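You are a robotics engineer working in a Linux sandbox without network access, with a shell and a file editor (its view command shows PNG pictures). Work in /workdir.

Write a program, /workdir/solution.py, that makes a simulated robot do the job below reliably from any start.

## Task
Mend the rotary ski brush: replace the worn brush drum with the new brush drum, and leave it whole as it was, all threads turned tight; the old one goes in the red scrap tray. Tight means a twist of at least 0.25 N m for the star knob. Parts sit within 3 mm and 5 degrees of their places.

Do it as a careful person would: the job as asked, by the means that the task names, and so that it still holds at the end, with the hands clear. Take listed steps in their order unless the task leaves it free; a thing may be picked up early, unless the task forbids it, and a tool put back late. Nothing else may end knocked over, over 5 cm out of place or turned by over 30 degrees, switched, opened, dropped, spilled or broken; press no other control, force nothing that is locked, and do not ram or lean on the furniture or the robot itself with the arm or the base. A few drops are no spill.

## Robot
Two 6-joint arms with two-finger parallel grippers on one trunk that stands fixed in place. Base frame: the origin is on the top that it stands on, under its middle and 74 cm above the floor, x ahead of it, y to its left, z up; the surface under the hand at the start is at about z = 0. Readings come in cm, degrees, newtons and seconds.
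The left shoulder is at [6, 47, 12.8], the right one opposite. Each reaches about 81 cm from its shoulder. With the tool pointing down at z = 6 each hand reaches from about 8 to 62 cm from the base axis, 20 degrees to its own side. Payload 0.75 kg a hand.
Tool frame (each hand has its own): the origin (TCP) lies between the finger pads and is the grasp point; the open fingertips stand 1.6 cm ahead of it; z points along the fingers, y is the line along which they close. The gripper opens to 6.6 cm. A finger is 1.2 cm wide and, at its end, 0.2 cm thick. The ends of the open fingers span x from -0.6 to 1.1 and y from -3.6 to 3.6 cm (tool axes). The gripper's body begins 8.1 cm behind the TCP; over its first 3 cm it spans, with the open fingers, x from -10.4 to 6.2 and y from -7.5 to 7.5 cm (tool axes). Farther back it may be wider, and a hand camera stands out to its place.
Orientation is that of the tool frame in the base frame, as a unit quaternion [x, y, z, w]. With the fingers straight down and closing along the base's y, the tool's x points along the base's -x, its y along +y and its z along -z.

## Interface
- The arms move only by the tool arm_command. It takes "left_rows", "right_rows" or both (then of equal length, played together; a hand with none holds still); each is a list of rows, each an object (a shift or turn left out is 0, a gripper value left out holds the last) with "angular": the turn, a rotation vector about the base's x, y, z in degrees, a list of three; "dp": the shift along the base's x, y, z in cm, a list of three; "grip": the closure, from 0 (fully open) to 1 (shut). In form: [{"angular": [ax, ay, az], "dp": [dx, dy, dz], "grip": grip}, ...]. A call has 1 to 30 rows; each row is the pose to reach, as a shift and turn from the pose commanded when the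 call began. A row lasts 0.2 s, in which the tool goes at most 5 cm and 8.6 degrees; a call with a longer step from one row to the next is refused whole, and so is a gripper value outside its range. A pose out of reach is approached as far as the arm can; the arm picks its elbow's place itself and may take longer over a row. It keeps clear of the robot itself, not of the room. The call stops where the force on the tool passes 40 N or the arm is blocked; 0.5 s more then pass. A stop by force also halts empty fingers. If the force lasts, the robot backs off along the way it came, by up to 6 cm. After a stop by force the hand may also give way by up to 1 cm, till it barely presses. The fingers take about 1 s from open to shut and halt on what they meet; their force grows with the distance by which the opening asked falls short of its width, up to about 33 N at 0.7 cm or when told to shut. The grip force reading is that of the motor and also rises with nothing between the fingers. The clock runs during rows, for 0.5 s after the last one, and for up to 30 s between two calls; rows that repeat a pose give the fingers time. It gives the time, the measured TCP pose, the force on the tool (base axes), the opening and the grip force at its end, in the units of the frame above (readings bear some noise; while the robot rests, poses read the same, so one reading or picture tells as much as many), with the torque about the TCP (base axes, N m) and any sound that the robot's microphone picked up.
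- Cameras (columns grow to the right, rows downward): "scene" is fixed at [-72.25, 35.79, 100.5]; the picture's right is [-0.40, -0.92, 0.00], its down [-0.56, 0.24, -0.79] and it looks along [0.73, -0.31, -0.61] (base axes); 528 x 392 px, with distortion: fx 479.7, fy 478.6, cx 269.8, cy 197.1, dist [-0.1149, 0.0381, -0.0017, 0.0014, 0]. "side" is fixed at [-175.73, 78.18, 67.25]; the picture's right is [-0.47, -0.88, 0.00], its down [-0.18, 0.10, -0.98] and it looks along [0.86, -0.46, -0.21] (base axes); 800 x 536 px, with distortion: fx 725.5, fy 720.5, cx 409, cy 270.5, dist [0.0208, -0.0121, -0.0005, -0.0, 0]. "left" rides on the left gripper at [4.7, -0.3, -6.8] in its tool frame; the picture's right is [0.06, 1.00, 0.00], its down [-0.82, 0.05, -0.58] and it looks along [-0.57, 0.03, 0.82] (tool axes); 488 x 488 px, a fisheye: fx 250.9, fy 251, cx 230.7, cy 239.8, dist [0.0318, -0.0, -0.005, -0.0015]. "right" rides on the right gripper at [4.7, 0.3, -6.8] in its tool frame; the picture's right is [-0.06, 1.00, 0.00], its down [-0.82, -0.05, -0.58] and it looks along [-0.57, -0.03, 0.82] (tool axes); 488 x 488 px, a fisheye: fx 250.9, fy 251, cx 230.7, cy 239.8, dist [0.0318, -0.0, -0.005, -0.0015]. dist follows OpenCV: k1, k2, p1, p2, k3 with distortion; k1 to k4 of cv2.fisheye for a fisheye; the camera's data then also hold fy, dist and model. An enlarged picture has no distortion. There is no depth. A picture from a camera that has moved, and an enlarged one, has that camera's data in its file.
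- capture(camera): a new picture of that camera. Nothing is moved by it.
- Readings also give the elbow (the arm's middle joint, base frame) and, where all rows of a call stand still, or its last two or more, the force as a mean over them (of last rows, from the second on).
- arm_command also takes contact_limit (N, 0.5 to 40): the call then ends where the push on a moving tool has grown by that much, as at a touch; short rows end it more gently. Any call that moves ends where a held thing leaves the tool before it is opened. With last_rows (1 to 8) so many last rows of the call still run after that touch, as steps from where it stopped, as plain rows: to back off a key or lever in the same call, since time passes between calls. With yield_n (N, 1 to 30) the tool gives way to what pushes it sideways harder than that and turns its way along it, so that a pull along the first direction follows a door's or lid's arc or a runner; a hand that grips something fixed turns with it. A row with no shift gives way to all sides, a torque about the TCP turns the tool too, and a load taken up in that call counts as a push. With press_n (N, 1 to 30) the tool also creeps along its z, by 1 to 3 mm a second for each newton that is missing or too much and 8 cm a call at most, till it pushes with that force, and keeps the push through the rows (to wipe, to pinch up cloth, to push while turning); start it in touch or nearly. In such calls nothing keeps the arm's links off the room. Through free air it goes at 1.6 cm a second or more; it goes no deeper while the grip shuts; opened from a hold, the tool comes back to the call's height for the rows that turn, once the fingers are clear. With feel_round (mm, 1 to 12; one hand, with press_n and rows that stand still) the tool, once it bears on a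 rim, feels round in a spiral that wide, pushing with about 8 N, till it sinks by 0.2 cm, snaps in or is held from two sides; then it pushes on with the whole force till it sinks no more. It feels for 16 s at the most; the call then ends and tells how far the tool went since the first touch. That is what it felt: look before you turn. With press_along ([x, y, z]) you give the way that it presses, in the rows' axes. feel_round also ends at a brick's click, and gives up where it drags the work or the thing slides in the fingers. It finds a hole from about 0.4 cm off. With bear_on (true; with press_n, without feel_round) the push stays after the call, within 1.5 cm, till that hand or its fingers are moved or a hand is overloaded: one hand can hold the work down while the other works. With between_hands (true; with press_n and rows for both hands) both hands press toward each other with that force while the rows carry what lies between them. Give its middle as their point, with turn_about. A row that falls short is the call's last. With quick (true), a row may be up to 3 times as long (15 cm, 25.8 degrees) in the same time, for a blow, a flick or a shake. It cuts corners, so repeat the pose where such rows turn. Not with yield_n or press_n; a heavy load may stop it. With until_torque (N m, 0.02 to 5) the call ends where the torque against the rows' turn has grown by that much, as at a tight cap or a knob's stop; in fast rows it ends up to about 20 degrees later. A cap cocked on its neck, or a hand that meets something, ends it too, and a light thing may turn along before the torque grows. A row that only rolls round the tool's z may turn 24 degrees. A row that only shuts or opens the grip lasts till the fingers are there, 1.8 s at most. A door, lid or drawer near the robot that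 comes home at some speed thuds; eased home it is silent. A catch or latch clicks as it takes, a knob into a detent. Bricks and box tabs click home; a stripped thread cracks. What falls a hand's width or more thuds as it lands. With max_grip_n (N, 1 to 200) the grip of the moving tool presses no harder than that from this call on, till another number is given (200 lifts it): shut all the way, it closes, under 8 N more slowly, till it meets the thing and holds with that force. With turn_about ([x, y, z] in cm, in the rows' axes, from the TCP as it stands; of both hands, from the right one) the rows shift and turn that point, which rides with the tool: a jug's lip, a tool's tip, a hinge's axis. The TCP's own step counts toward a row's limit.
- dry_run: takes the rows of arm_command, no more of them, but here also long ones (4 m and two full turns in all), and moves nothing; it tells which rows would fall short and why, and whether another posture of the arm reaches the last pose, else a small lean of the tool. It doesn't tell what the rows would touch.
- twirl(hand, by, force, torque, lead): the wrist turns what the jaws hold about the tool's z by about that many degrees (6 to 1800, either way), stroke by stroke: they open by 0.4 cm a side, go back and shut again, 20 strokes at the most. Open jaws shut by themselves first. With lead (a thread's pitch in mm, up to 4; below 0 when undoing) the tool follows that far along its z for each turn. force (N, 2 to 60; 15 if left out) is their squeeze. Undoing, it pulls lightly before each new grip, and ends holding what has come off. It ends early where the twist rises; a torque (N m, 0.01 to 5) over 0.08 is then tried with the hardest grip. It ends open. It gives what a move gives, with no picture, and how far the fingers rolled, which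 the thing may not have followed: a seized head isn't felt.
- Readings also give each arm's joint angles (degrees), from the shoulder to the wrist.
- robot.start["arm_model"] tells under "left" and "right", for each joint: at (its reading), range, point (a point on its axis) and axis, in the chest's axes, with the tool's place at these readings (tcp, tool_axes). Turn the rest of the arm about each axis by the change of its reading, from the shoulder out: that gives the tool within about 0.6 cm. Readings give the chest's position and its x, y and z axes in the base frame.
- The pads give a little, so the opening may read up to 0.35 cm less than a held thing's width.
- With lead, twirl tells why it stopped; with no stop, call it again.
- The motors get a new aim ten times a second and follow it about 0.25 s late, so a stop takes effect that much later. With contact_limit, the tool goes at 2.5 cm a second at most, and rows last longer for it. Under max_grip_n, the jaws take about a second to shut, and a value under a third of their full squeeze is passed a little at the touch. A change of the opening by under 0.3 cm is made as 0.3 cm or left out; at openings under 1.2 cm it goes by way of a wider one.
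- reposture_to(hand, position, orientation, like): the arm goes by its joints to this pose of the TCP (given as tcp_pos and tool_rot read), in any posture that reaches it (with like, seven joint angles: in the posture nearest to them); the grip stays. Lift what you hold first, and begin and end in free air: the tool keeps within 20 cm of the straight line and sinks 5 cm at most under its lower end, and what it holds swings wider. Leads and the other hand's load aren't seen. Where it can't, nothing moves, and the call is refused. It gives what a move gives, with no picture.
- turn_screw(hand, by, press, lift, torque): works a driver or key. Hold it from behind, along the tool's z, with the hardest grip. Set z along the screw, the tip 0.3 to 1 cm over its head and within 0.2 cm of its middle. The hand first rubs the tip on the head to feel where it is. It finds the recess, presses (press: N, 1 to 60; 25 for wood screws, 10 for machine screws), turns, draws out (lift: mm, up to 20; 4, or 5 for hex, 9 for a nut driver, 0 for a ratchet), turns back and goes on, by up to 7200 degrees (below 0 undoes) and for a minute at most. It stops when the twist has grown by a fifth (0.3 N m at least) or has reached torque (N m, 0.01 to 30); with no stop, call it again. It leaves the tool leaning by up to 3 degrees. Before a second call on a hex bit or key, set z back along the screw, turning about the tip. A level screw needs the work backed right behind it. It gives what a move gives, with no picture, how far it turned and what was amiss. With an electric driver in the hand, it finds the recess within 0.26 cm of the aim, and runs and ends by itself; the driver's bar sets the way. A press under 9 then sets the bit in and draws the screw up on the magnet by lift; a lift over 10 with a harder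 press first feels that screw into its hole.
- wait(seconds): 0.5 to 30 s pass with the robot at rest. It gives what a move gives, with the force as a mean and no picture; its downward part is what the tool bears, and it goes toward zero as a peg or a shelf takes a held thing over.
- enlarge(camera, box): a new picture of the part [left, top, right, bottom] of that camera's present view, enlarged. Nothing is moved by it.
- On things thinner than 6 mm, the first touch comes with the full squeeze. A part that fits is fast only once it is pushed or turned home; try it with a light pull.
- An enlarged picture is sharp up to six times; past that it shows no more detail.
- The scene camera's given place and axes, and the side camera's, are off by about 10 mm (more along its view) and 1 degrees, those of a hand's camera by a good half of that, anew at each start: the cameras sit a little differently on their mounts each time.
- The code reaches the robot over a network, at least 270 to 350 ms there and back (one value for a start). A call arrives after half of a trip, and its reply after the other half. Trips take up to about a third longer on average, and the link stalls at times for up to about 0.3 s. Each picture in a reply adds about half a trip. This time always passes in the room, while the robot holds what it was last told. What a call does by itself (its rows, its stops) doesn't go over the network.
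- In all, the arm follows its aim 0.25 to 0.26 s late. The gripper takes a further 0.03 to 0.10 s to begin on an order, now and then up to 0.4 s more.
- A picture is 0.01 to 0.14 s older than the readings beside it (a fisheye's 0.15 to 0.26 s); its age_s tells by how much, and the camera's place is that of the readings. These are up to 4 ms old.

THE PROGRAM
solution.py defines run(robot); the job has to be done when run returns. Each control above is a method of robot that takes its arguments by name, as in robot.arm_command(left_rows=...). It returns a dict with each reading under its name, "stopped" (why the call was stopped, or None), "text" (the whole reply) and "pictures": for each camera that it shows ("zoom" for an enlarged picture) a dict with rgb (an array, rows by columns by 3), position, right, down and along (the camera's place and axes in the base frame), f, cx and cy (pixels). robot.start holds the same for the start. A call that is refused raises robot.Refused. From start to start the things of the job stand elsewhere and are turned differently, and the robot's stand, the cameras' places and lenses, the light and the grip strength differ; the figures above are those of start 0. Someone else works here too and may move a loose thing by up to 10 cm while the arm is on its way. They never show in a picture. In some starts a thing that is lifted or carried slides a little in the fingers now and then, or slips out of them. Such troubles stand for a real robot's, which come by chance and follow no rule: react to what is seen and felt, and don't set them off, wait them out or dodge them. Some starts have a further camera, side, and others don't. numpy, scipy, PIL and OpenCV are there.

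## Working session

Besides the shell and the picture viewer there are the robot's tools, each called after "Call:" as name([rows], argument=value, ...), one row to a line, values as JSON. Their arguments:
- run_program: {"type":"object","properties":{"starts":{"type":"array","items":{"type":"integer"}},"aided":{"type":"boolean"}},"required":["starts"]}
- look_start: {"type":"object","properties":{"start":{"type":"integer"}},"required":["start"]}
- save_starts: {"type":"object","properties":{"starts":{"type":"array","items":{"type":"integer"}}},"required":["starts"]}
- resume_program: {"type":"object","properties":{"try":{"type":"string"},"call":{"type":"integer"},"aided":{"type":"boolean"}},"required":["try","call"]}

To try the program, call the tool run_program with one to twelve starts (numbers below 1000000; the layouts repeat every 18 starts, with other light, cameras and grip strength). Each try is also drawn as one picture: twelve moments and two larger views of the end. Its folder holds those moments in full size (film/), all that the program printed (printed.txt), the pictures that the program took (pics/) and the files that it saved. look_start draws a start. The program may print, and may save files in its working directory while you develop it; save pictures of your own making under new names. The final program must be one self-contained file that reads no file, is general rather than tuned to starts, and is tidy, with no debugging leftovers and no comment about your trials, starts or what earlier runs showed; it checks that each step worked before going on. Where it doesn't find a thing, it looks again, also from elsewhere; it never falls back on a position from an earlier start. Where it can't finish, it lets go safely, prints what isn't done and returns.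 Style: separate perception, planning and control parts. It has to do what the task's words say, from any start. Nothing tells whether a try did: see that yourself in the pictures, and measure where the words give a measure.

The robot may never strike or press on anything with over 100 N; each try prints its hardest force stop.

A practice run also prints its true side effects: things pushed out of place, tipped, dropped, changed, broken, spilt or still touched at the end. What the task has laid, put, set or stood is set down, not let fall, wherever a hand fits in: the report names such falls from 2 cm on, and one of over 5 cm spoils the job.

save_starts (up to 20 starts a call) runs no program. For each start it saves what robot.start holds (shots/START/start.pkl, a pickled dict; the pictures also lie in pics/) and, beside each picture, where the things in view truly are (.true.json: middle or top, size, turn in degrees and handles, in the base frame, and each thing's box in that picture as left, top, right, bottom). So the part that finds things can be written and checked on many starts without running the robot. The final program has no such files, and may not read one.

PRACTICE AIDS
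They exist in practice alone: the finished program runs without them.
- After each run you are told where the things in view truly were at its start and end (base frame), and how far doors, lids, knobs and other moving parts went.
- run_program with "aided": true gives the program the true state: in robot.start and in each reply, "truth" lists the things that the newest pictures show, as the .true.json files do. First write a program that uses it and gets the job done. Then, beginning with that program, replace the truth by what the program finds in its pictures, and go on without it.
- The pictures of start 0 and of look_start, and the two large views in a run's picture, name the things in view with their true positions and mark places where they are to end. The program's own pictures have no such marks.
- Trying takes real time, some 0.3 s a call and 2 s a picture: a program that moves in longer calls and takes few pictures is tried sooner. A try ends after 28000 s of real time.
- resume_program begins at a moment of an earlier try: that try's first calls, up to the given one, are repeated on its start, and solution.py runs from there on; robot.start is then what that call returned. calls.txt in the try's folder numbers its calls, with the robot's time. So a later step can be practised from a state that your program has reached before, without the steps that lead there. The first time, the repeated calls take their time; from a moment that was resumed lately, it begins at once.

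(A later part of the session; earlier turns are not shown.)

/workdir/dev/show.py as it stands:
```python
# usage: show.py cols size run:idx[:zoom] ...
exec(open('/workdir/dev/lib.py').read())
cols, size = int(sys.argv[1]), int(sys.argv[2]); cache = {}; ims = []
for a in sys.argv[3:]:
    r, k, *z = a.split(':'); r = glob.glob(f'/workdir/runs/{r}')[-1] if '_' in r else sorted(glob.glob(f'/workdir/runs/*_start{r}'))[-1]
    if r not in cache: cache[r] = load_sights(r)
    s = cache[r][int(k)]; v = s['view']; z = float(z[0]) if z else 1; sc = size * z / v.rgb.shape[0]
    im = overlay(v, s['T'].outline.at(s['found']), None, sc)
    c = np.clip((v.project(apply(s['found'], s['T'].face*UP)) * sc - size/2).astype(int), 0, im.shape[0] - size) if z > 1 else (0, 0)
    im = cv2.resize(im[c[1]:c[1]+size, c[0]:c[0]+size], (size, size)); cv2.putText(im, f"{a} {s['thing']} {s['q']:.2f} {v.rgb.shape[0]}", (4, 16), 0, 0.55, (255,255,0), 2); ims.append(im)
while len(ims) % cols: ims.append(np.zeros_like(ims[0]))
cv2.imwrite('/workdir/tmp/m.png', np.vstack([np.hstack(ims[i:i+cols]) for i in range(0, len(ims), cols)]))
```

```bash
cd /workdir; for s in 36 39 41; do echo "== $s"; grep -a "sight#" runs/027_start$s/log.txt | cut -c1-190 | head -48; done
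```

```text
== 36
   sight#0 brush q0.84 [  2.09 -15.88   0.96] y-45.7 t3.7 d [ 0.55 -0.69  0.96] | brush [3.5, -16.3, 6.6] y-45.0 t0 f0.0 0.4s 
   sight#1 brush q0.91 [  2.67 -15.3    1.06] y-46.3 t3.6 d [-0.21  0.9   0.12] | brush [3.5, -16.3, 6.6] y-45.0 t0 f0.0 0.4s 
   sight#2 brush q0.78 [  2.2  -15.65   0.92] y-46.0 t3.7 d [-1.13  0.16 -0.11] | brush [3.5, -16.3, 6.6] y-45.0 t0 f0.0 0.3s 
   sight#3 brush q0.83 [  2.32 -15.65   0.97] y-45.9 t3.8 d [-0.67  0.33  0.08] | brush [3.5, -16.3, 6.6] y-45.0 t0 f0.0 0.4s 
   sight#4 stand q1.00 [  4.05 -16.54   0.01] y-45.9 t0.0 d [-0.04  0.02 -0.  ] | stand [3.5, -16.3, 6.6] y-45.0 t0 f0.0 0.1s 
   sight#5 star knob q0.70 [  4.08 -16.56  12.38] y-45.6 t0.0 d [ 0.04 -0.02 -0.38] | star knob [3.5, -16.3, 13.5] y-45.0 t0 f12.4 1.5s 
   sight#6 star knob q0.80 [  4.18 -16.6   12.37] y15.1 t0.0 d [ 0.1  -0.04 -0.05] | star knob [3.5, -16.3, 13.6] y16.0 t0 f12.4 0.3s 
   sight#7 star knob q0.77 [  4.17 -16.6   12.55] y14.4 t0.0 d [-0.01 -0.   -0.04] | star knob [3.5, -16.3, 13.7] y135.0 t0 f12.6 0.4s 
   sight#8 star knob q0.71 [  4.18 -16.62  12.71] y15.1 t0.0 d [ 0.01 -0.01 -0.05] | star knob [3.5, -16.3, 13.9] y-104.0 t0 f12.7 0.3s 
   sight#9 star knob q0.71 [  4.16 -16.59  12.88] y15.3 t0.0 d [-0.02  0.03 -0.04] | star knob [3.5, -16.3, 14.1] y16.0 t0 f12.9 0.3s 
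   sight#10 star knob q0.80 [  4.17 -16.64  13.05] y14.9 t0.0 d [ 0.01 -0.05 -0.04] | star knob [3.5, -16.3, 14.2] y136.0 t0 f13.1 0.3s 
   sight#11 star knob q0.75 [ 37.   -41.92   2.8 ] y-76.2 t8.7 d [-0.05 -0.14 -0.09] | star knob [37.2, -40.9, 4.3] y-77.0 t0 f3.1 1.4s 
   sight#12 star knob q0.89 [ 37.2  -41.87  -0.21] y-75.6 t0.0 d [0.16 0.03 0.04] | star knob [37.3, -41.0, 1.2] y-75.0 t0 f0.0 2.4s 
   sight#13 stand q0.91 [  4.08 -16.58   0.01] y-45.8 t0.0 d [ 0.03 -0.04  0.  ] | stand [3.5, -16.3, 6.6] y-45.0 t0 f0.0 0.1s 
   sight#14 shaft q0.82 [  4.13 -16.55   0.01] y-45.8 t0.0 d [ 0.05  0.03 -0.  ] | shaft [3.5, -16.3, 6.6] y-45.0 t0 f0.0 0.0s 
   sight#15 dust guard q1.00 [  4.1  -16.57   3.18] y-45.8 t0.0 d [-0.03 -0.02 -0.02] | dust guard [4.4, -15.4, 7.8] y-45.0 t0 f3.2 0.8s 
   sight#16 dust guard q1.00 [ 37.14 -53.64   2.85] y-153.8 t1.4 d [-0.03  0.26 -0.04] | dust guard [38.0, -54.0, 7.8] y-153.0 t1 f3.2 1.0s 
   sight#17 dust guard q0.89 [ 36.86 -54.02  -0.33] y-153.2 t0.0 d [-0.49 -0.08  0.08] | dust guard [37.7, -54.2, 4.6] y-152.0 t0 f0.0 2.5s 
   sight#18 stand q0.97 [  4.08 -16.59   0.01] y-45.8 t0.0 d [-0.04 -0.03 -0.  ] | stand [3.5, -16.3, 6.6] y-45.0 t0 f0.0 0.1s 
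   sight#19 shaft q0.88 [  4.12 -16.54   0.01] y-45.8 t0.0 d [ 0.04  0.04 -0.  ] | shaft [3.5, -16.3, 6.6] y-45.0 t0 f0.0 0.0s 
   sight#20 clamp disc q0.82 [  4.1  -16.56   9.51] y-45.8 t0.0 d [-0.02 -0.02 -0.29] | clamp disc [3.5, -16.3, 10.4] y-45.0 t0 f9.8 0.1s 
   sight#21 clamp disc q0.71 [ 46.99 -35.97   2.42] y-97.2 t1.0 d [ 0.02  0.04 -0.23] | clamp disc [46.9, -35.0, 3.6] y-96.0 t0 f2.9 0.1s 
   sight#22 clamp disc q0.66 [ 46.95 -35.97  -0.49] y-96.8 t0.0 d [-0.   -0.07  0.01] | clamp disc [46.9, -35.0, 0.6] y-96.0 t0 f0.0 0.2s 
   sight#23 stand q1.00 [  4.05 -16.61   0.01] y-45.7 t0.0 d [-0.07 -0.07 -0.  ] | stand [3.5, -16.3, 6.6] y-45.0 t0 f0.0 0.2s 
   sight#24 shaft q0.53 [  4.16 -16.52   0.01] y-45.7 t0.0 d [ 0.11  0.1  -0.  ] | shaft [3.5, -16.3, 6.6] y-45.0 t0 f0.0 0.1s 
   sight#25 worn drum q0.88 [  4.06 -16.6    2.75] y-45.8 t0.0 d [-0.1  -0.08 -0.05] | worn drum [3.5, -16.3, 6.3] y-45.0 t0 f2.8 0.9s 
   sight#26 scrap tray q0.73 [ 31.14 -28.19  -0.  ] y-4.2 t0.0 d [-0.05 -0.6   0.  ] | scrap tray [31.1, -26.8, 1.5] y177.0 t0 f0.0 0.1s 
   sight#27 worn drum q1.00 [ 31.26 -28.17   3.18] y-76.0 t0.6 d [-0.11  0.04 -0.13] | worn drum [31.0, -27.5, 7.0] y-75.0 t1 f3.4 0.8s 
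   sight#28 worn drum q0.99 [ 31.24 -28.11   0.14] y-75.9 t0.0 d [0.06 0.03 0.03] | worn drum [31.0, -27.4, 3.9] y-75.0 t0 f0.4 2.4s 
   sight#29 scrap tray q0.57 [ 31.39 -27.55  -0.  ] y-3.8 t0.0 d [ 0.25  0.64 -0.  ] | scrap tray [31.1, -26.8, 1.5] y177.0 t0 f0.0 0.1s 
   sight#30 worn drum q1.00 [ 31.25 -28.16   0.22] y-76.0 t0.0 d [ 0.   -0.05  0.08] | worn drum [31.0, -27.4, 3.9] y-75.0 t0 f0.4 1.9s 
   sight#31 new drum q1.00 [13.02 -0.5  -0.07] y-28.5 t0.0 d [ 0.12  0.14 -0.07] | new drum [12.2, 0.0, 3.5] y-148.0 t0 f0.0 1.6s 
   sight#32 new drum q1.00 [13.03 -0.52 -0.08] y-28.5 t0.0 d [ 0.01 -0.02 -0.01] | new drum [12.2, 0.0, 3.5] y-148.0 t0 f0.0 1.6s 
   sight#33 stand q0.71 [  4.02 -16.63   0.01] y-46.0 t0.0 d [-0.14 -0.12  0.  ] | stand [3.5, -16.3, 6.6] y-45.0 t0 f0.0 0.1s 
   sight#34 new drum q1.00 [  4.26 -16.82  15.28] y13.7 t0.3 d [-0.04 -0.08 -0.04] | new drum [3.7, -16.5, 18.9] y-106.0 t0 f15.4 0.6s 
   sight#35 stand q0.99 [  4.06 -16.6    0.01] y-45.8 t0.0 d [-0.1  -0.08  0.  ] | stand [3.5, -16.2, 6.6] y-45.0 t0 f0.0 0.2s 
   sight#36 shaft q0.53 [  4.16 -16.47   0.01] y-45.8 t0.0 d [0.1  0.13 0.  ] | shaft [3.5, -16.2, 6.6] y-45.0 t0 f0.0 0.0s 
   sight#37 new drum q0.89 [  4.09 -16.52   2.7 ] y-45.6 t0.0 d [-0.07 -0.06 -0.1 ] | new drum [3.5, -16.2, 6.3] y-105.0 t0 f2.8 1.0s 
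   sight#38 clamp disc q0.69 [ 46.96 -35.93  -0.51] y-96.8 t0.0 d [ 0.    0.04 -0.02] | clamp disc [46.9, -35.0, 0.6] y-96.0 t0 f0.0 0.3s 
   sight#39 stand q0.61 [  4.03 -16.55   0.01] y-46.4 t0.0 d [-0.13 -0.08  0.  ] | stand [3.5, -16.2, 6.6] y-45.0 t0 f0.0 0.1s 
   sight#40 clamp disc q0.58 [  3.81 -16.51  15.32] y-45.3 t1.3 d [ 0.02  0.12 -0.01] | clamp disc [3.2, -16.2, 16.1] y-44.0 t0 f15.5 0.2s 
   sight#41 stand q0.94 [  4.05 -16.59   0.01] y-45.8 t0.0 d [-0.11 -0.12 -0.  ] | stand [3.5, -16.2, 6.6] y-45.0 t0 f0.0 0.2s 
   sight#42 shaft q0.97 [  4.09 -16.55   0.01] y-45.8 t0.0 d [ 0.04  0.04 -0.  ] | shaft [3.5, -16.2, 6.6] y-45.0 t0 f0.0 0.0s 
   sight#43 clamp disc q0.72 [  4.32 -16.34  11.21] y-45.8 t0.0 d [0.23 0.21 1.41] | clamp disc [3.5, -16.2, 10.4] y-44.0 t0 f9.8 0.1s 
   sight#44 stand q0.94 [  4.05 -16.6    0.01] y-45.7 t0.0 d [-0.04 -0.05  0.  ] | stand [3.5, -16.2, 6.6] y-45.0 t0 f0.0 0.1s 
   sight#45 shaft q0.97 [  4.09 -16.55   0.01] y-45.7 t0.0 d [ 0.04  0.04 -0.  ] | shaft [3.5, -16.2, 6.6] y-45.0 t0 f0.0 0.0s 
   sight#46 clamp disc q0.69 [  4.28 -16.36  11.19] y-45.7 t0.0 d [0.19 0.19 1.39] | clamp disc [3.5, -16.2, 10.4] y-44.0 t0 f9.8 0.1s 
   sight#47 stand q0.94 [  4.07 -16.57   0.01] y-45.7 t0.0 d [-0.02 -0.01 -0.  ] | stand [3.5, -16.2, 6.6] y-45.0 t0 f0.0 0.1s 
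== 39
   sight#0 brush q0.92 [  4.65 -15.48  -0.64] y-44.0 t2.9 d [ 0.03  1.09 -0.64] | brush [3.5, -16.3, 6.6] y-45.0 t0 f0.0 0.3s 
   sight#1 brush q0.86 [  4.49 -15.89  -0.56] y-43.8 t3.2 d [ 0.5  -0.23  0.09] | brush [3.5, -16.3, 6.6] y-45.0 t0 f0.0 0.4s 
   sight#2 brush q0.71 [  4.24 -16.05  -0.6 ] y-43.4 t1.6 d [ 0.47 -0.04 -0.02] | brush [3.5, -16.3, 6.6] y-45.0 t0 f0.0 0.4s 
   sight#3 brush q0.72 [  4.   -16.17  -0.85] y-44.0 t1.9 d [ 0.1  -0.24 -0.24] | brush [3.5, -16.3, 6.6] y-45.0 t0 f0.0 0.4s 
   sight#4 brush q0.78 [  4.11 -15.58  -0.78] y-43.5 t2.7 d [0.53 0.43 0.07] | brush [3.5, -16.3, 6.6] y-45.0 t0 f0.0 0.4s 
   sight#5 brush q0.86 [  4.35 -15.72  -0.68] y-43.6 t2.9 d [0.82 0.09 0.11] | brush [3.5, -16.3, 6.6] y-45.0 t0 f0.0 0.4s 
   sight#6 stand q1.00 [  2.79 -16.09   0.14] y-44.4 t0.0 d [ 0.07  0.04 -0.  ] | stand [3.5, -16.3, 6.6] y-45.0 t0 f0.0 0.1s 
   sight#7 star knob q0.70 [  2.67 -16.14  12.48] y-44.6 t0.0 d [-0.12 -0.05 -0.28] | star knob [3.5, -16.3, 13.5] y-45.0 t0 f12.4 1.5s 
   sight#8 star knob q0.73 [  2.72 -16.2   12.4 ] y15.5 t0.0 d [ 0.05 -0.06 -0.02] | star knob [3.5, -16.3, 13.6] y15.0 t0 f12.4 0.3s 
   sight#9 star knob q0.69 [  2.72 -16.16  12.67] y16.3 t0.0 d [0.   0.03 0.08] | star knob [3.5, -16.3, 13.7] y136.0 t0 f12.6 0.3s 
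   sight#10 star knob q0.70 [  2.74 -16.2   12.74] y15.6 t0.0 d [ 0.02 -0.04 -0.02] | star knob [3.5, -16.3, 13.9] y-105.0 t0 f12.7 0.3s 
   sight#11 star knob q0.69 [  2.72 -16.17  12.88] y15.2 t0.0 d [-0.03  0.03 -0.04] | star knob [3.5, -16.3, 14.1] y15.0 t0 f12.9 0.3s 
   sight#12 star knob q0.73 [  2.77 -16.22  13.19] y16.3 t0.0 d [ 0.05 -0.05  0.11] | star knob [3.5, -16.3, 14.2] y136.0 t0 f13.1 0.3s 
   sight#13 star knob q0.88 [ 37.14 -38.26   3.17] y-69.7 t4.7 d [ 0.06 -0.17  0.17] | star knob [37.7, -38.6, 4.0] y-70.0 t1 f2.9 1.1s 
   sight#14 star knob q0.82 [ 37.03 -37.91   0.3 ] y-69.0 t0.0 d [-0.06 -0.02  0.1 ] | star knob [37.6, -38.3, 1.2] y-70.0 t0 f0.0 2.3s 
   sight#15 stand q0.82 [  2.79 -16.09   0.14] y-44.6 t0.0 d [-0. -0. -0.] | stand [3.5, -16.3, 6.6] y-45.0 t0 f0.0 0.1s 
   sight#16 shaft q0.57 [  2.74 -16.21   0.14] y-44.6 t0.0 d [-0.05 -0.11  0.  ] | shaft [3.5, -16.3, 6.6] y-45.0 t0 f0.0 0.0s 
   sight#17 dust guard q0.97 [  2.71 -16.16   3.33] y-44.5 t0.0 d [-0.03  0.05  0.13] | dust guard [4.4, -15.4, 7.8] y-45.0 t0 f3.2 1.0s 
   sight#18 dust guard q1.00 [ 37.33 -54.14   3.19] y-150.9 t0.2 d [0.15 0.02 0.07] | dust guard [38.3, -55.7, 7.5] y-152.0 t0 f2.9 1.0s 
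   sight#19 dust guard q1.00 [ 37.31 -54.16   0.36] y-149.6 t0.0 d [ 0.03 -0.16  0.12] | dust guard [38.4, -55.7, 4.6] y-150.0 t0 f0.0 2.4s 
   sight#20 stand q0.75 [  2.57 -16.31   0.14] y-44.5 t0.0 d [-0.17 -0.1  -0.  ] | stand [3.5, -16.3, 6.6] y-45.0 t0 f0.0 0.1s 
   sight#21 shaft q0.67 [  2.82 -16.16   0.14] y-44.5 t0.0 d [0.25 0.15 0.  ] | shaft [3.5, -16.3, 6.6] y-45.0 t0 f0.0 0.0s 
   sight#22 clamp disc q0.88 [  2.7  -16.14   9.77] y-44.5 t0.0 d [-0.11  0.02 -0.03] | clamp disc [3.5, -16.3, 10.4] y-45.0 t0 f9.8 0.1s 
   sight#23 clamp disc q0.72 [ 47.03 -30.29   2.92] y-98.5 t2.7 d [-0.13 -0.01  0.01] | clamp disc [47.6, -30.8, 3.3] y-98.0 t1 f2.6 0.1s 
   sight#24 clamp disc q0.76 [ 47.19 -30.02   0.21] y-98.1 t0.0 d [ 0.08  0.01 -0.16] | clamp disc [47.7, -30.6, 0.6] y-98.0 t0 f0.0 0.2s 
   sight#25 stand q0.75 [  2.56 -16.31   0.14] y-44.6 t0.0 d [-0.25 -0.15 -0.  ] | stand [3.5, -16.3, 6.6] y-45.0 t0 f0.0 0.2s 
   sight#26 shaft q0.65 [  2.82 -16.17   0.14] y-44.6 t0.0 d [0.26 0.14 0.  ] | shaft [3.5, -16.3, 6.6] y-45.0 t0 f0.0 0.0s 
   sight#27 worn drum q0.88 [  2.73 -16.13   2.95] y-43.7 t0.0 d [-0.09  0.04  0.15] | worn drum [3.5, -16.3, 6.3] y-45.0 t0 f2.8 0.9s 
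   sight#28 scrap tray q0.86 [ 23.84 -24.55  -0.  ] y66.4 t0.0 d [ 0.28 -0.09  0.  ] | scrap tray [24.4, -24.6, 1.5] y66.0 t0 f0.0 0.1s 
   sight#29 worn drum q1.00 [ 23.95 -24.39   3.36] y-64.4 t0.5 d [0.05 0.07 0.08] | worn drum [24.6, -24.8, 6.7] y-65.0 t0 f3.2 0.9s 
   sight#30 worn drum q0.99 [ 23.86 -24.48   0.56] y-64.7 t0.0 d [-0.    0.03  0.05] | worn drum [24.6, -24.8, 3.9] y-65.0 t0 f0.4 1.9s 
   sight#31 scrap tray q0.76 [ 23.73 -24.36  -0.  ] y66.2 t0.0 d [-0.11  0.18  0.  ] | scrap tray [24.4, -24.6, 1.5] y66.0 t0 f0.0 0.1s 
   sight#32 worn drum q0.99 [ 23.88 -24.5    0.63] y-64.5 t0.0 d [ 0.02 -0.02  0.07] | worn drum [24.6, -24.8, 3.9] y-65.0 t0 f0.4 2.0s 
   sight#33 new drum q0.99 [ 15.6  -35.97  -0.04] y52.9 t0.0 d [ 0.05  0.1  -0.04] | new drum [16.2, -36.3, 3.5] y112.0 t0 f0.0 1.7s 
   sight#34 new drum q1.00 [ 15.61 -35.95  -0.04] y52.5 t0.0 d [0.01 0.02 0.  ] | new drum [16.2, -36.3, 3.5] y112.0 t0 f0.0 1.8s 
   sight#35 stand q0.94 [  2.92 -16.02   0.14] y-44.2 t0.0 d [ 0.1   0.14 -0.  ] | stand [3.5, -16.3, 6.6] y-45.0 t0 f0.0 0.2s 
   sight#36 new drum q1.00 [  2.52 -16.59  15.42] y16.5 t1.2 d [ 0.06 -0.05  0.03] | new drum [3.3, -16.6, 18.9] y75.0 t1 f15.4 0.9s 
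   sight#37 stand q0.82 [  2.81 -16.08   0.14] y-44.5 t0.0 d [-0.01  0.09 -0.  ] | stand [3.5, -16.3, 6.6] y-45.0 t0 f0.0 0.2s 
   sight#38 shaft q0.82 [  2.74 -16.11   0.14] y-44.5 t0.0 d [-0.07 -0.03 -0.  ] | shaft [3.5, -16.3, 6.6] y-45.0 t0 f0.0 0.0s 
   sight#39 new drum q0.89 [  2.8  -16.1    2.86] y-44.9 t0.0 d [0.06 0.01 0.06] | new drum [3.6, -16.2, 6.3] y74.0 t0 f2.8 1.2s 
   sight#40 clamp disc q0.74 [ 47.18 -30.02   0.12] y-98.1 t0.0 d [-0.01 -0.   -0.09] | clamp disc [47.7, -30.6, 0.6] y-98.0 t0 f0.0 0.4s 
   sight#41 stand q0.66 [  3.02 -16.13   0.14] y-44.3 t0.0 d [ 0.28 -0.02 -0.  ] | stand [3.5, -16.3, 6.6] y-45.0 t0 f0.0 0.2s 
   sight#42 clamp disc q0.65 [  2.8  -16.05  15.3 ] y-44.5 t1.7 d [0.03 0.19 0.05] | clamp disc [3.6, -16.2, 16.0] y-44.0 t1 f15.4 0.2s 
   sight#43 stand q0.75 [  2.6  -16.31   0.14] y-44.5 t0.0 d [-0.14 -0.2  -0.  ] | stand [3.5, -16.3, 6.6] y-45.0 t0 f0.0 0.2s 
   sight#44 shaft q0.97 [  2.74 -16.13   0.14] y-44.5 t0.0 d [ 0.14  0.18 -0.  ] | shaft [3.5, -16.3, 6.6] y-45.0 t0 f0.0 0.0s 
   sight#45 clamp disc q0.76 [  3.   -16.17  11.75] y-44.5 t0.0 d [ 0.26 -0.04  1.95] | clamp disc [3.5, -16.2, 10.4] y-44.0 t0 f9.8 0.1s 
   sight#46 stand q0.75 [  2.58 -16.31   0.14] y-44.5 t0.0 d [-0.16 -0.18 -0.  ] | stand [3.5, -16.3, 6.6] y-45.0 t0 f0.0 0.1s 
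   sight#47 shaft q0.98 [  2.73 -16.13   0.14] y-44.5 t0.0 d [ 0.15  0.18 -0.  ] | shaft [3.5, -16.3, 6.6] y-45.0 t0 f0.0 0.0s 
== 41
   sight#0 brush q0.71 [  8.73 -15.84   0.91] y-49.7 t3.1 d [-2.36 -3.6   0.91] | brush [10.6, -16.3, 6.6] y-45.0 t0 f0.0 0.4s 
   sight#1 brush q0.55 [  9.66 -15.73   1.48] y-49.7 t1.2 d [0.22 0.12 0.58] | brush [10.6, -16.3, 6.6] y-45.0 t0 f0.0 0.4s 
   sight#2 brush q0.86 [  9.23 -15.69   0.92] y-50.7 t4.0 d [-0.7   0.05 -0.55] | brush [10.6, -16.3, 6.6] y-45.0 t0 f0.0 0.3s 
   sight#3 brush q0.77 [  9.06 -15.21   0.96] y-50.6 t4.1 d [-1.08  0.63  0.07] | brush [10.6, -16.3, 6.6] y-45.0 t0 f0.0 0.4s 
   sight#4 brush q0.77 [  9.65 -15.92   0.96] y-50.3 t2.8 d [-0.35 -0.68  0.04] | brush [10.6, -16.3, 6.6] y-45.0 t0 f0.0 0.3s 
   sight#5 brush q0.86 [  9.57 -15.9    0.62] y-50.3 t1.8 d [-0.72 -0.09 -0.33] | brush [10.6, -16.3, 6.6] y-45.0 t0 f0.0 0.4s 
   sight#6 brush q0.86 [  9.43 -15.77   0.79] y-50.7 t2.8 d [-0.55  0.13  0.18] | brush [10.6, -16.3, 6.6] y-45.0 t0 f0.0 0.4s 
   sight#7 stand q0.87 [ 10.45 -16.97   0.16] y-47.0 t0.0 d [-0.16  0.07 -0.  ] | stand [10.6, -16.3, 6.6] y-45.0 t0 f0.0 0.1s 
   sight#8 star knob q0.72 [ 10.48 -17.02  12.56] y-46.4 t0.0 d [ 0.03 -0.06 -0.2 ] | star knob [10.6, -16.3, 13.5] y-45.0 t0 f12.4 1.4s 
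   sight#9 star knob q0.77 [ 10.79 -17.07  12.48] y23.6 t0.0 d [ 0.31 -0.05  0.07] | star knob [10.6, -16.3, 13.5] y-34.0 t0 f12.4 0.4s 
   sight#10 star knob q0.68 [ 10.8  -17.06  12.64] y22.5 t0.0 d [0.02 0.01 0.07] | star knob [10.6, -16.3, 13.7] y85.0 t0 f12.6 0.4s 
   sight#11 star knob q0.77 [ 10.8  -17.07  12.81] y22.5 t0.0 d [-0.   -0.    0.07] | star knob [10.6, -16.3, 13.9] y-155.0 t0 f12.7 0.3s 
   sight#12 star knob q0.76 [ 10.83 -17.04  12.97] y21.7 t0.0 d [0.02 0.03 0.06] | star knob [10.6, -16.3, 14.0] y-36.0 t0 f12.9 0.3s 
   sight#13 star knob q0.82 [ 10.79 -17.08  13.12] y23.2 t0.0 d [-0.04 -0.04  0.04] | star knob [10.6, -16.3, 14.2] y86.0 t0 f13.1 0.2s 
   sight#14 star knob q0.69 [ 37.26 -37.91   3.02] y-69.8 t2.3 d [ 0.06 -0.01 -0.01] | star knob [37.7, -37.2, 3.9] y173.0 t2 f2.6 1.2s 
   sight#15 star knob q0.72 [ 36.92 -37.87   0.28] y-69.4 t0.0 d [-0.13  0.05 -0.05] | star knob [37.3, -37.1, 1.2] y173.0 t0 f0.0 2.2s 
   sight#16 stand q0.75 [ 10.63 -17.03   0.17] y-47.2 t0.0 d [ 0.18 -0.06  0.  ] | stand [10.6, -16.3, 6.6] y-45.0 t0 f0.0 0.1s 
   sight#17 shaft q0.80 [ 10.64 -17.04   0.17] y-47.2 t0.0 d [ 0.   -0.02 -0.  ] | shaft [10.6, -16.3, 6.6] y-45.0 t0 f0.0 0.0s 
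   sight#18 dust guard q0.97 [ 10.61 -17.04   3.39] y-47.2 t0.0 d [-0.03  0.01  0.19] | dust guard [11.5, -15.4, 7.8] y-45.0 t0 f3.2 1.0s 
   sight#19 dust guard q1.00 [ 43.01 -51.82   3.11] y-148.5 t0.8 d [-0.03  0.1   0.13] | dust guard [44.2, -52.3, 7.6] y-146.0 t1 f2.9 1.0s 
   sight#20 dust guard q0.84 [ 42.94 -51.7    0.28] y-147.3 t0.0 d [-0.33  0.2   0.11] | dust guard [44.2, -52.1, 4.6] y-145.0 t0 f0.0 2.6s 
   sight#21 stand q0.75 [ 10.41 -17.21   0.17] y-47.4 t0.0 d [-0.22 -0.17  0.  ] | stand [10.6, -16.3, 6.6] y-45.0 t0 f0.0 0.1s 
   sight#22 shaft q0.77 [ 10.65 -17.02   0.17] y-47.4 t0.0 d [ 0.24  0.19 -0.  ] | shaft [10.6, -16.3, 6.6] y-45.0 t0 f0.0 0.0s 
   sight#23 clamp disc q0.74 [ 10.63 -17.03   9.84] y-47.4 t0.0 d [-0.02 -0.01  0.04] | clamp disc [10.6, -16.3, 10.4] y-45.0 t0 f9.8 0.1s 
   sight#24 clamp disc q0.67 [ 47.14 -31.98   3.01] y-103.5 t2.0 d [ 0.09 -0.03 -0.05] | clamp disc [47.2, -31.0, 3.2] y-101.0 t0 f2.6 0.1s 
   sight#25 clamp disc q0.80 [ 47.01 -31.81   0.4 ] y-103.2 t0.0 d [-0.06  0.07 -0.02] | clamp disc [47.2, -30.8, 0.6] y-102.0 t0 f0.0 0.2s 
   sight#26 stand q0.75 [ 10.41 -17.19   0.17] y-47.4 t0.0 d [-0.24 -0.17  0.  ] | stand [10.6, -16.3, 6.6] y-45.0 t0 f0.0 0.1s 
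   sight#27 shaft q0.57 [ 10.24 -17.42   0.17] y-47.4 t0.0 d [-0.17 -0.23  0.  ] | shaft [10.6, -16.3, 6.6] y-45.0 t0 f0.0 0.0s 
   sight#28 worn drum q0.89 [ 10.62 -17.     3.01] y-47.3 t0.0 d [0.39 0.42 0.21] | worn drum [10.6, -16.2, 6.3] y-45.0 t0 f2.8 1.0s 
   sight#29 stand q0.76 [ 10.43 -17.22   0.17] y-47.3 t0.0 d [0.19 0.2  0.  ] | stand [10.6, -16.3, 6.6] y-45.0 t0 f0.0 0.2s 
   sight#30 shaft q0.88 [ 10.66 -17.04   0.17] y-47.3 t0.0 d [ 0.22  0.19 -0.  ] | shaft [10.6, -16.3, 6.6] y-45.0 t0 f0.0 0.0s 
   sight#31 stand q0.75 [ 10.41 -17.21   0.17] y-47.4 t0.0 d [-0.24 -0.17  0.  ] | stand [10.6, -16.3, 6.6] y-45.0 t0 f0.0 0.2s 
   sight#32 shaft q0.47 [ 10.27 -17.47   0.17] y-47.4 t0.0 d [-0.14 -0.27 -0.  ] | shaft [10.6, -16.3, 6.6] y-45.0 t0 f0.0 0.0s NONE
   sight#33 worn drum q0.88 [ 10.62 -17.01   3.03] y-47.3 t0.0 d [0.21 0.19 0.23] | worn drum [10.6, -16.2, 6.3] y-45.0 t0 f2.8 1.1s 
   sight#34 scrap tray q1.00 [ 32.37 -18.61   0.  ] y17.5 t0.0 d [0.96 1.29 0.  ] | scrap tray [32.5, -18.4, 1.5] y20.0 t0 f0.0 0.1s 
   sight#35 scrap tray q1.00 [ 32.33 -18.59   0.  ] y17.5 t0.0 d [-0.04  0.03  0.  ] | scrap tray [32.5, -18.4, 1.5] y20.0 t0 f0.0 0.1s 
   sight#36 worn drum q0.94 [ 32.64 -18.69   3.58] y-89.5 t1.0 d [ 0.32 -0.12  0.15] | worn drum [32.7, -17.8, 6.7] y-86.0 t1 f3.2 1.2s 
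   sight#37 worn drum q0.92 [ 32.28 -18.47   0.82] y-87.3 t0.0 d [-0.01 -0.01  0.02] | worn drum [32.3, -17.5, 3.9] y-86.0 t0 f0.4 2.2s 
   sight#38 scrap tray q0.75 [ 32.23 -19.34   0.  ] y17.4 t0.0 d [-0.1  -0.75  0.  ] | scrap tray [32.5, -18.4, 1.5] y20.0 t0 f0.0 0.1s 
   sight#39 worn drum q0.94 [ 32.19 -18.4    0.88] y-91.7 t0.0 d [-0.08  0.07  0.06] | worn drum [32.3, -17.5, 3.9] y-86.0 t0 f0.4 2.1s 
   sight#40 new drum q0.96 [ 24.95 -36.55  -0.06] y-3.8 t0.0 d [ 0.55 -0.26 -0.06] | new drum [25.4, -36.1, 3.5] y178.0 t0 f0.0 2.0s 
   sight#41 new drum q0.96 [ 24.95 -36.54  -0.07] y-4.0 t0.0 d [ 0.01  0.01 -0.02] | new drum [25.4, -36.1, 3.5] y178.0 t0 f0.0 1.8s 
   sight#42 stand q0.95 [ 10.57 -16.22   0.17] y-47.3 t0.0 d [ 0.15  0.99 -0.  ] | stand [10.6, -16.3, 6.6] y-45.0 t0 f0.0 0.1s 
   sight#43 new drum q0.91 [ 19.15 -31.93   3.14] y22.1 t0.9 d [ 0.15 -0.01  0.1 ] | new drum [19.5, -31.3, 6.7] y-155.0 t0 f3.2 0.8s 
   sight#44 new drum q0.99 [ 19.03 -31.84  -0.07] y23.4 t0.0 d [ 0.05 -0.   -0.05] | new drum [19.5, -31.3, 3.5] y-154.0 t0 f0.0 2.2s 
   sight#45 stand q0.75 [ 10.44 -17.22   0.17] y-47.3 t0.0 d [-0.13 -1.    0.  ] | stand [10.6, -16.3, 6.6] y-45.0 t0 f0.0 0.2s 
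   sight#46 shaft q0.50 [ 10.6  -17.06   0.17] y-47.3 t0.0 d [0.16 0.16 0.  ] | shaft [10.6, -16.3, 6.6] y-45.0 t0 f0.0 0.0s 
   sight#47 new drum q0.96 [ 19.01 -31.85  -0.1 ] y22.1 t0.0 d [-0.02 -0.01 -0.04] | new drum [19.5, -31.3, 3.5] y-154.0 t0 f0.0 2.0s 
```

```bash
cd /workdir; python3 dev/show.py 2 760 39:25 41:26 36:23 41:1
```

```text
(no output)
```

View /workdir/tmp/m.png

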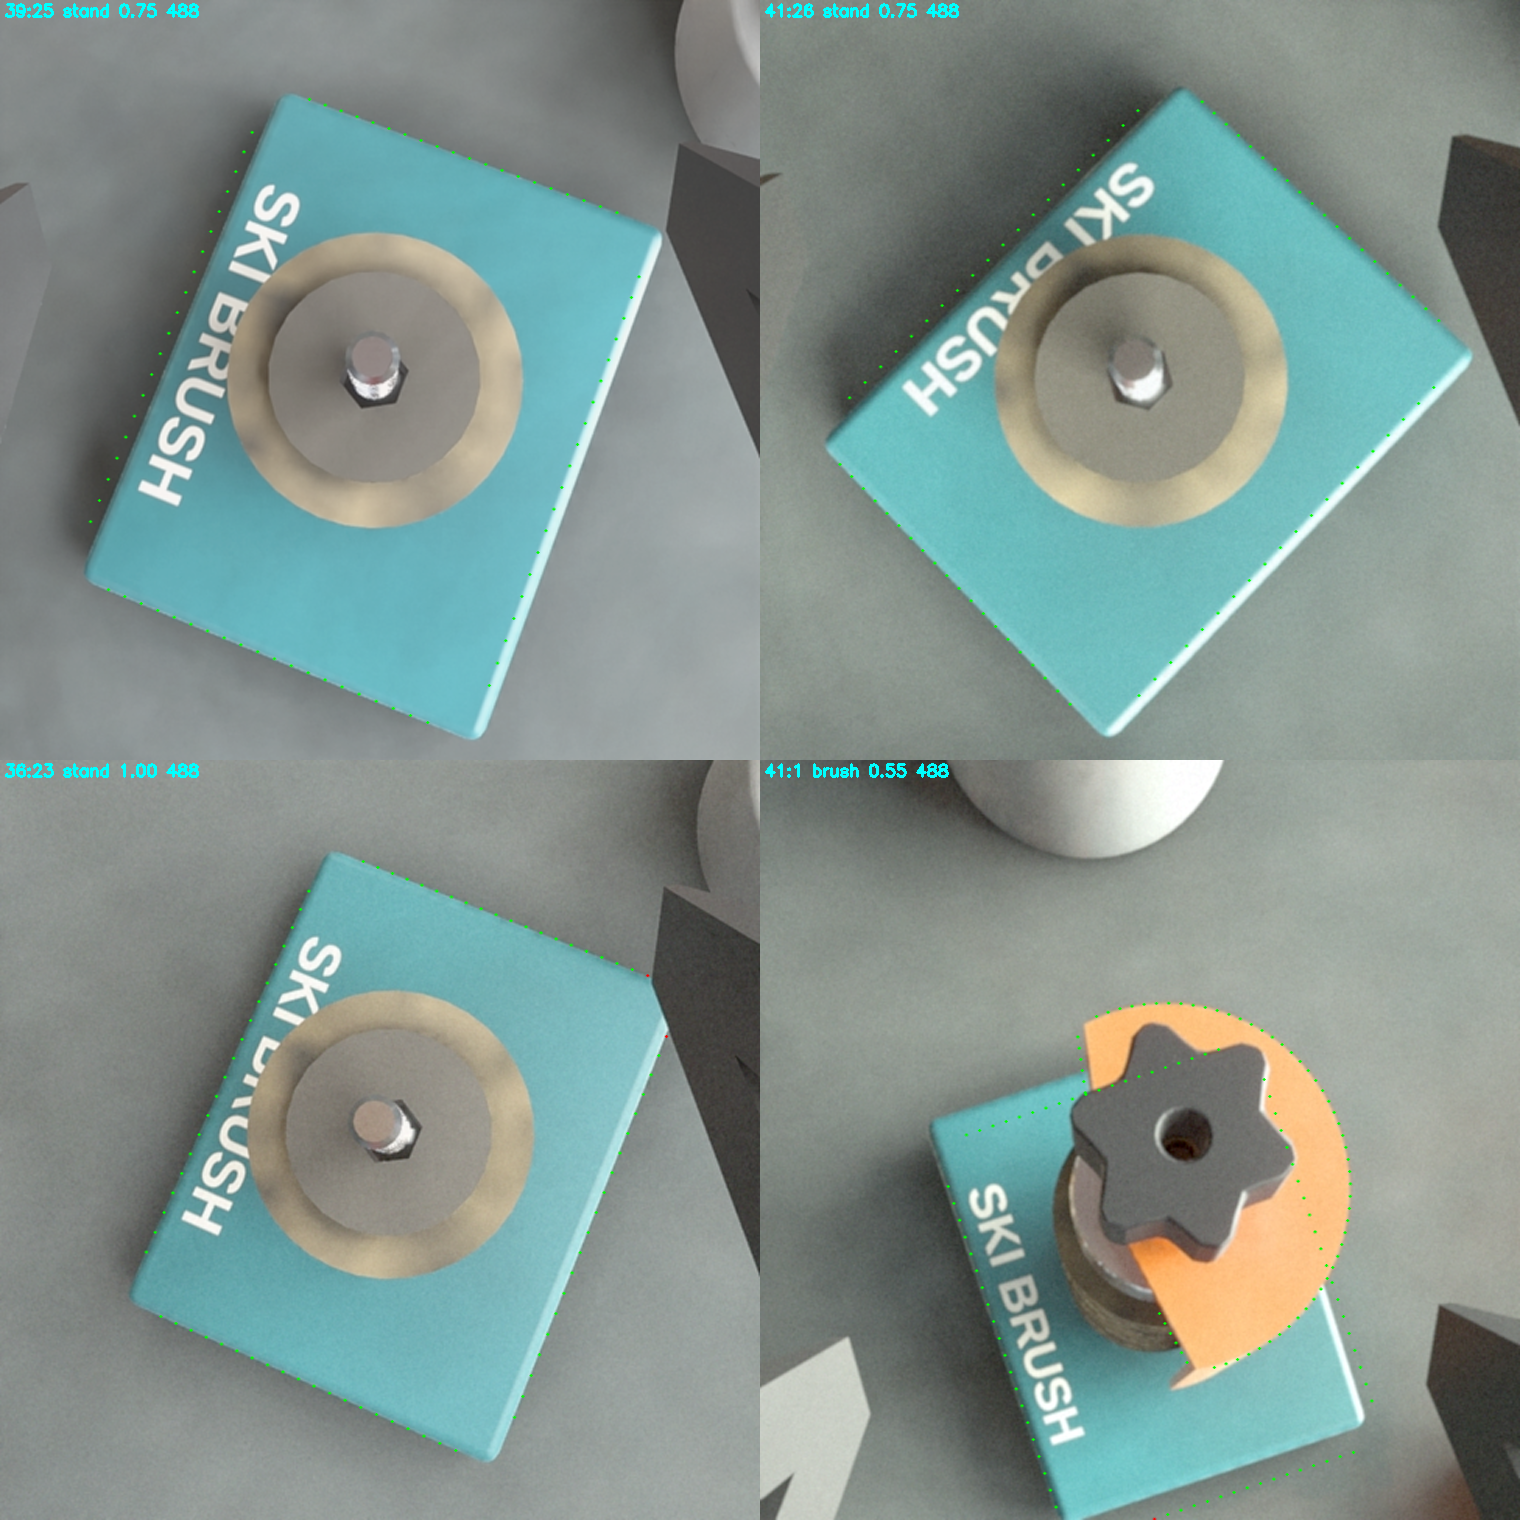

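```bash
cd /workdir; python3 dev/show.py 4 420 36:43:1.7 39:45:1.7 36:20:1.7 41:23:1.7 36:21 39:23 41:24 39:42 36:22:1.5 39:24:1.5 41:25:1.5 36:40
```

```text
(no output)
```

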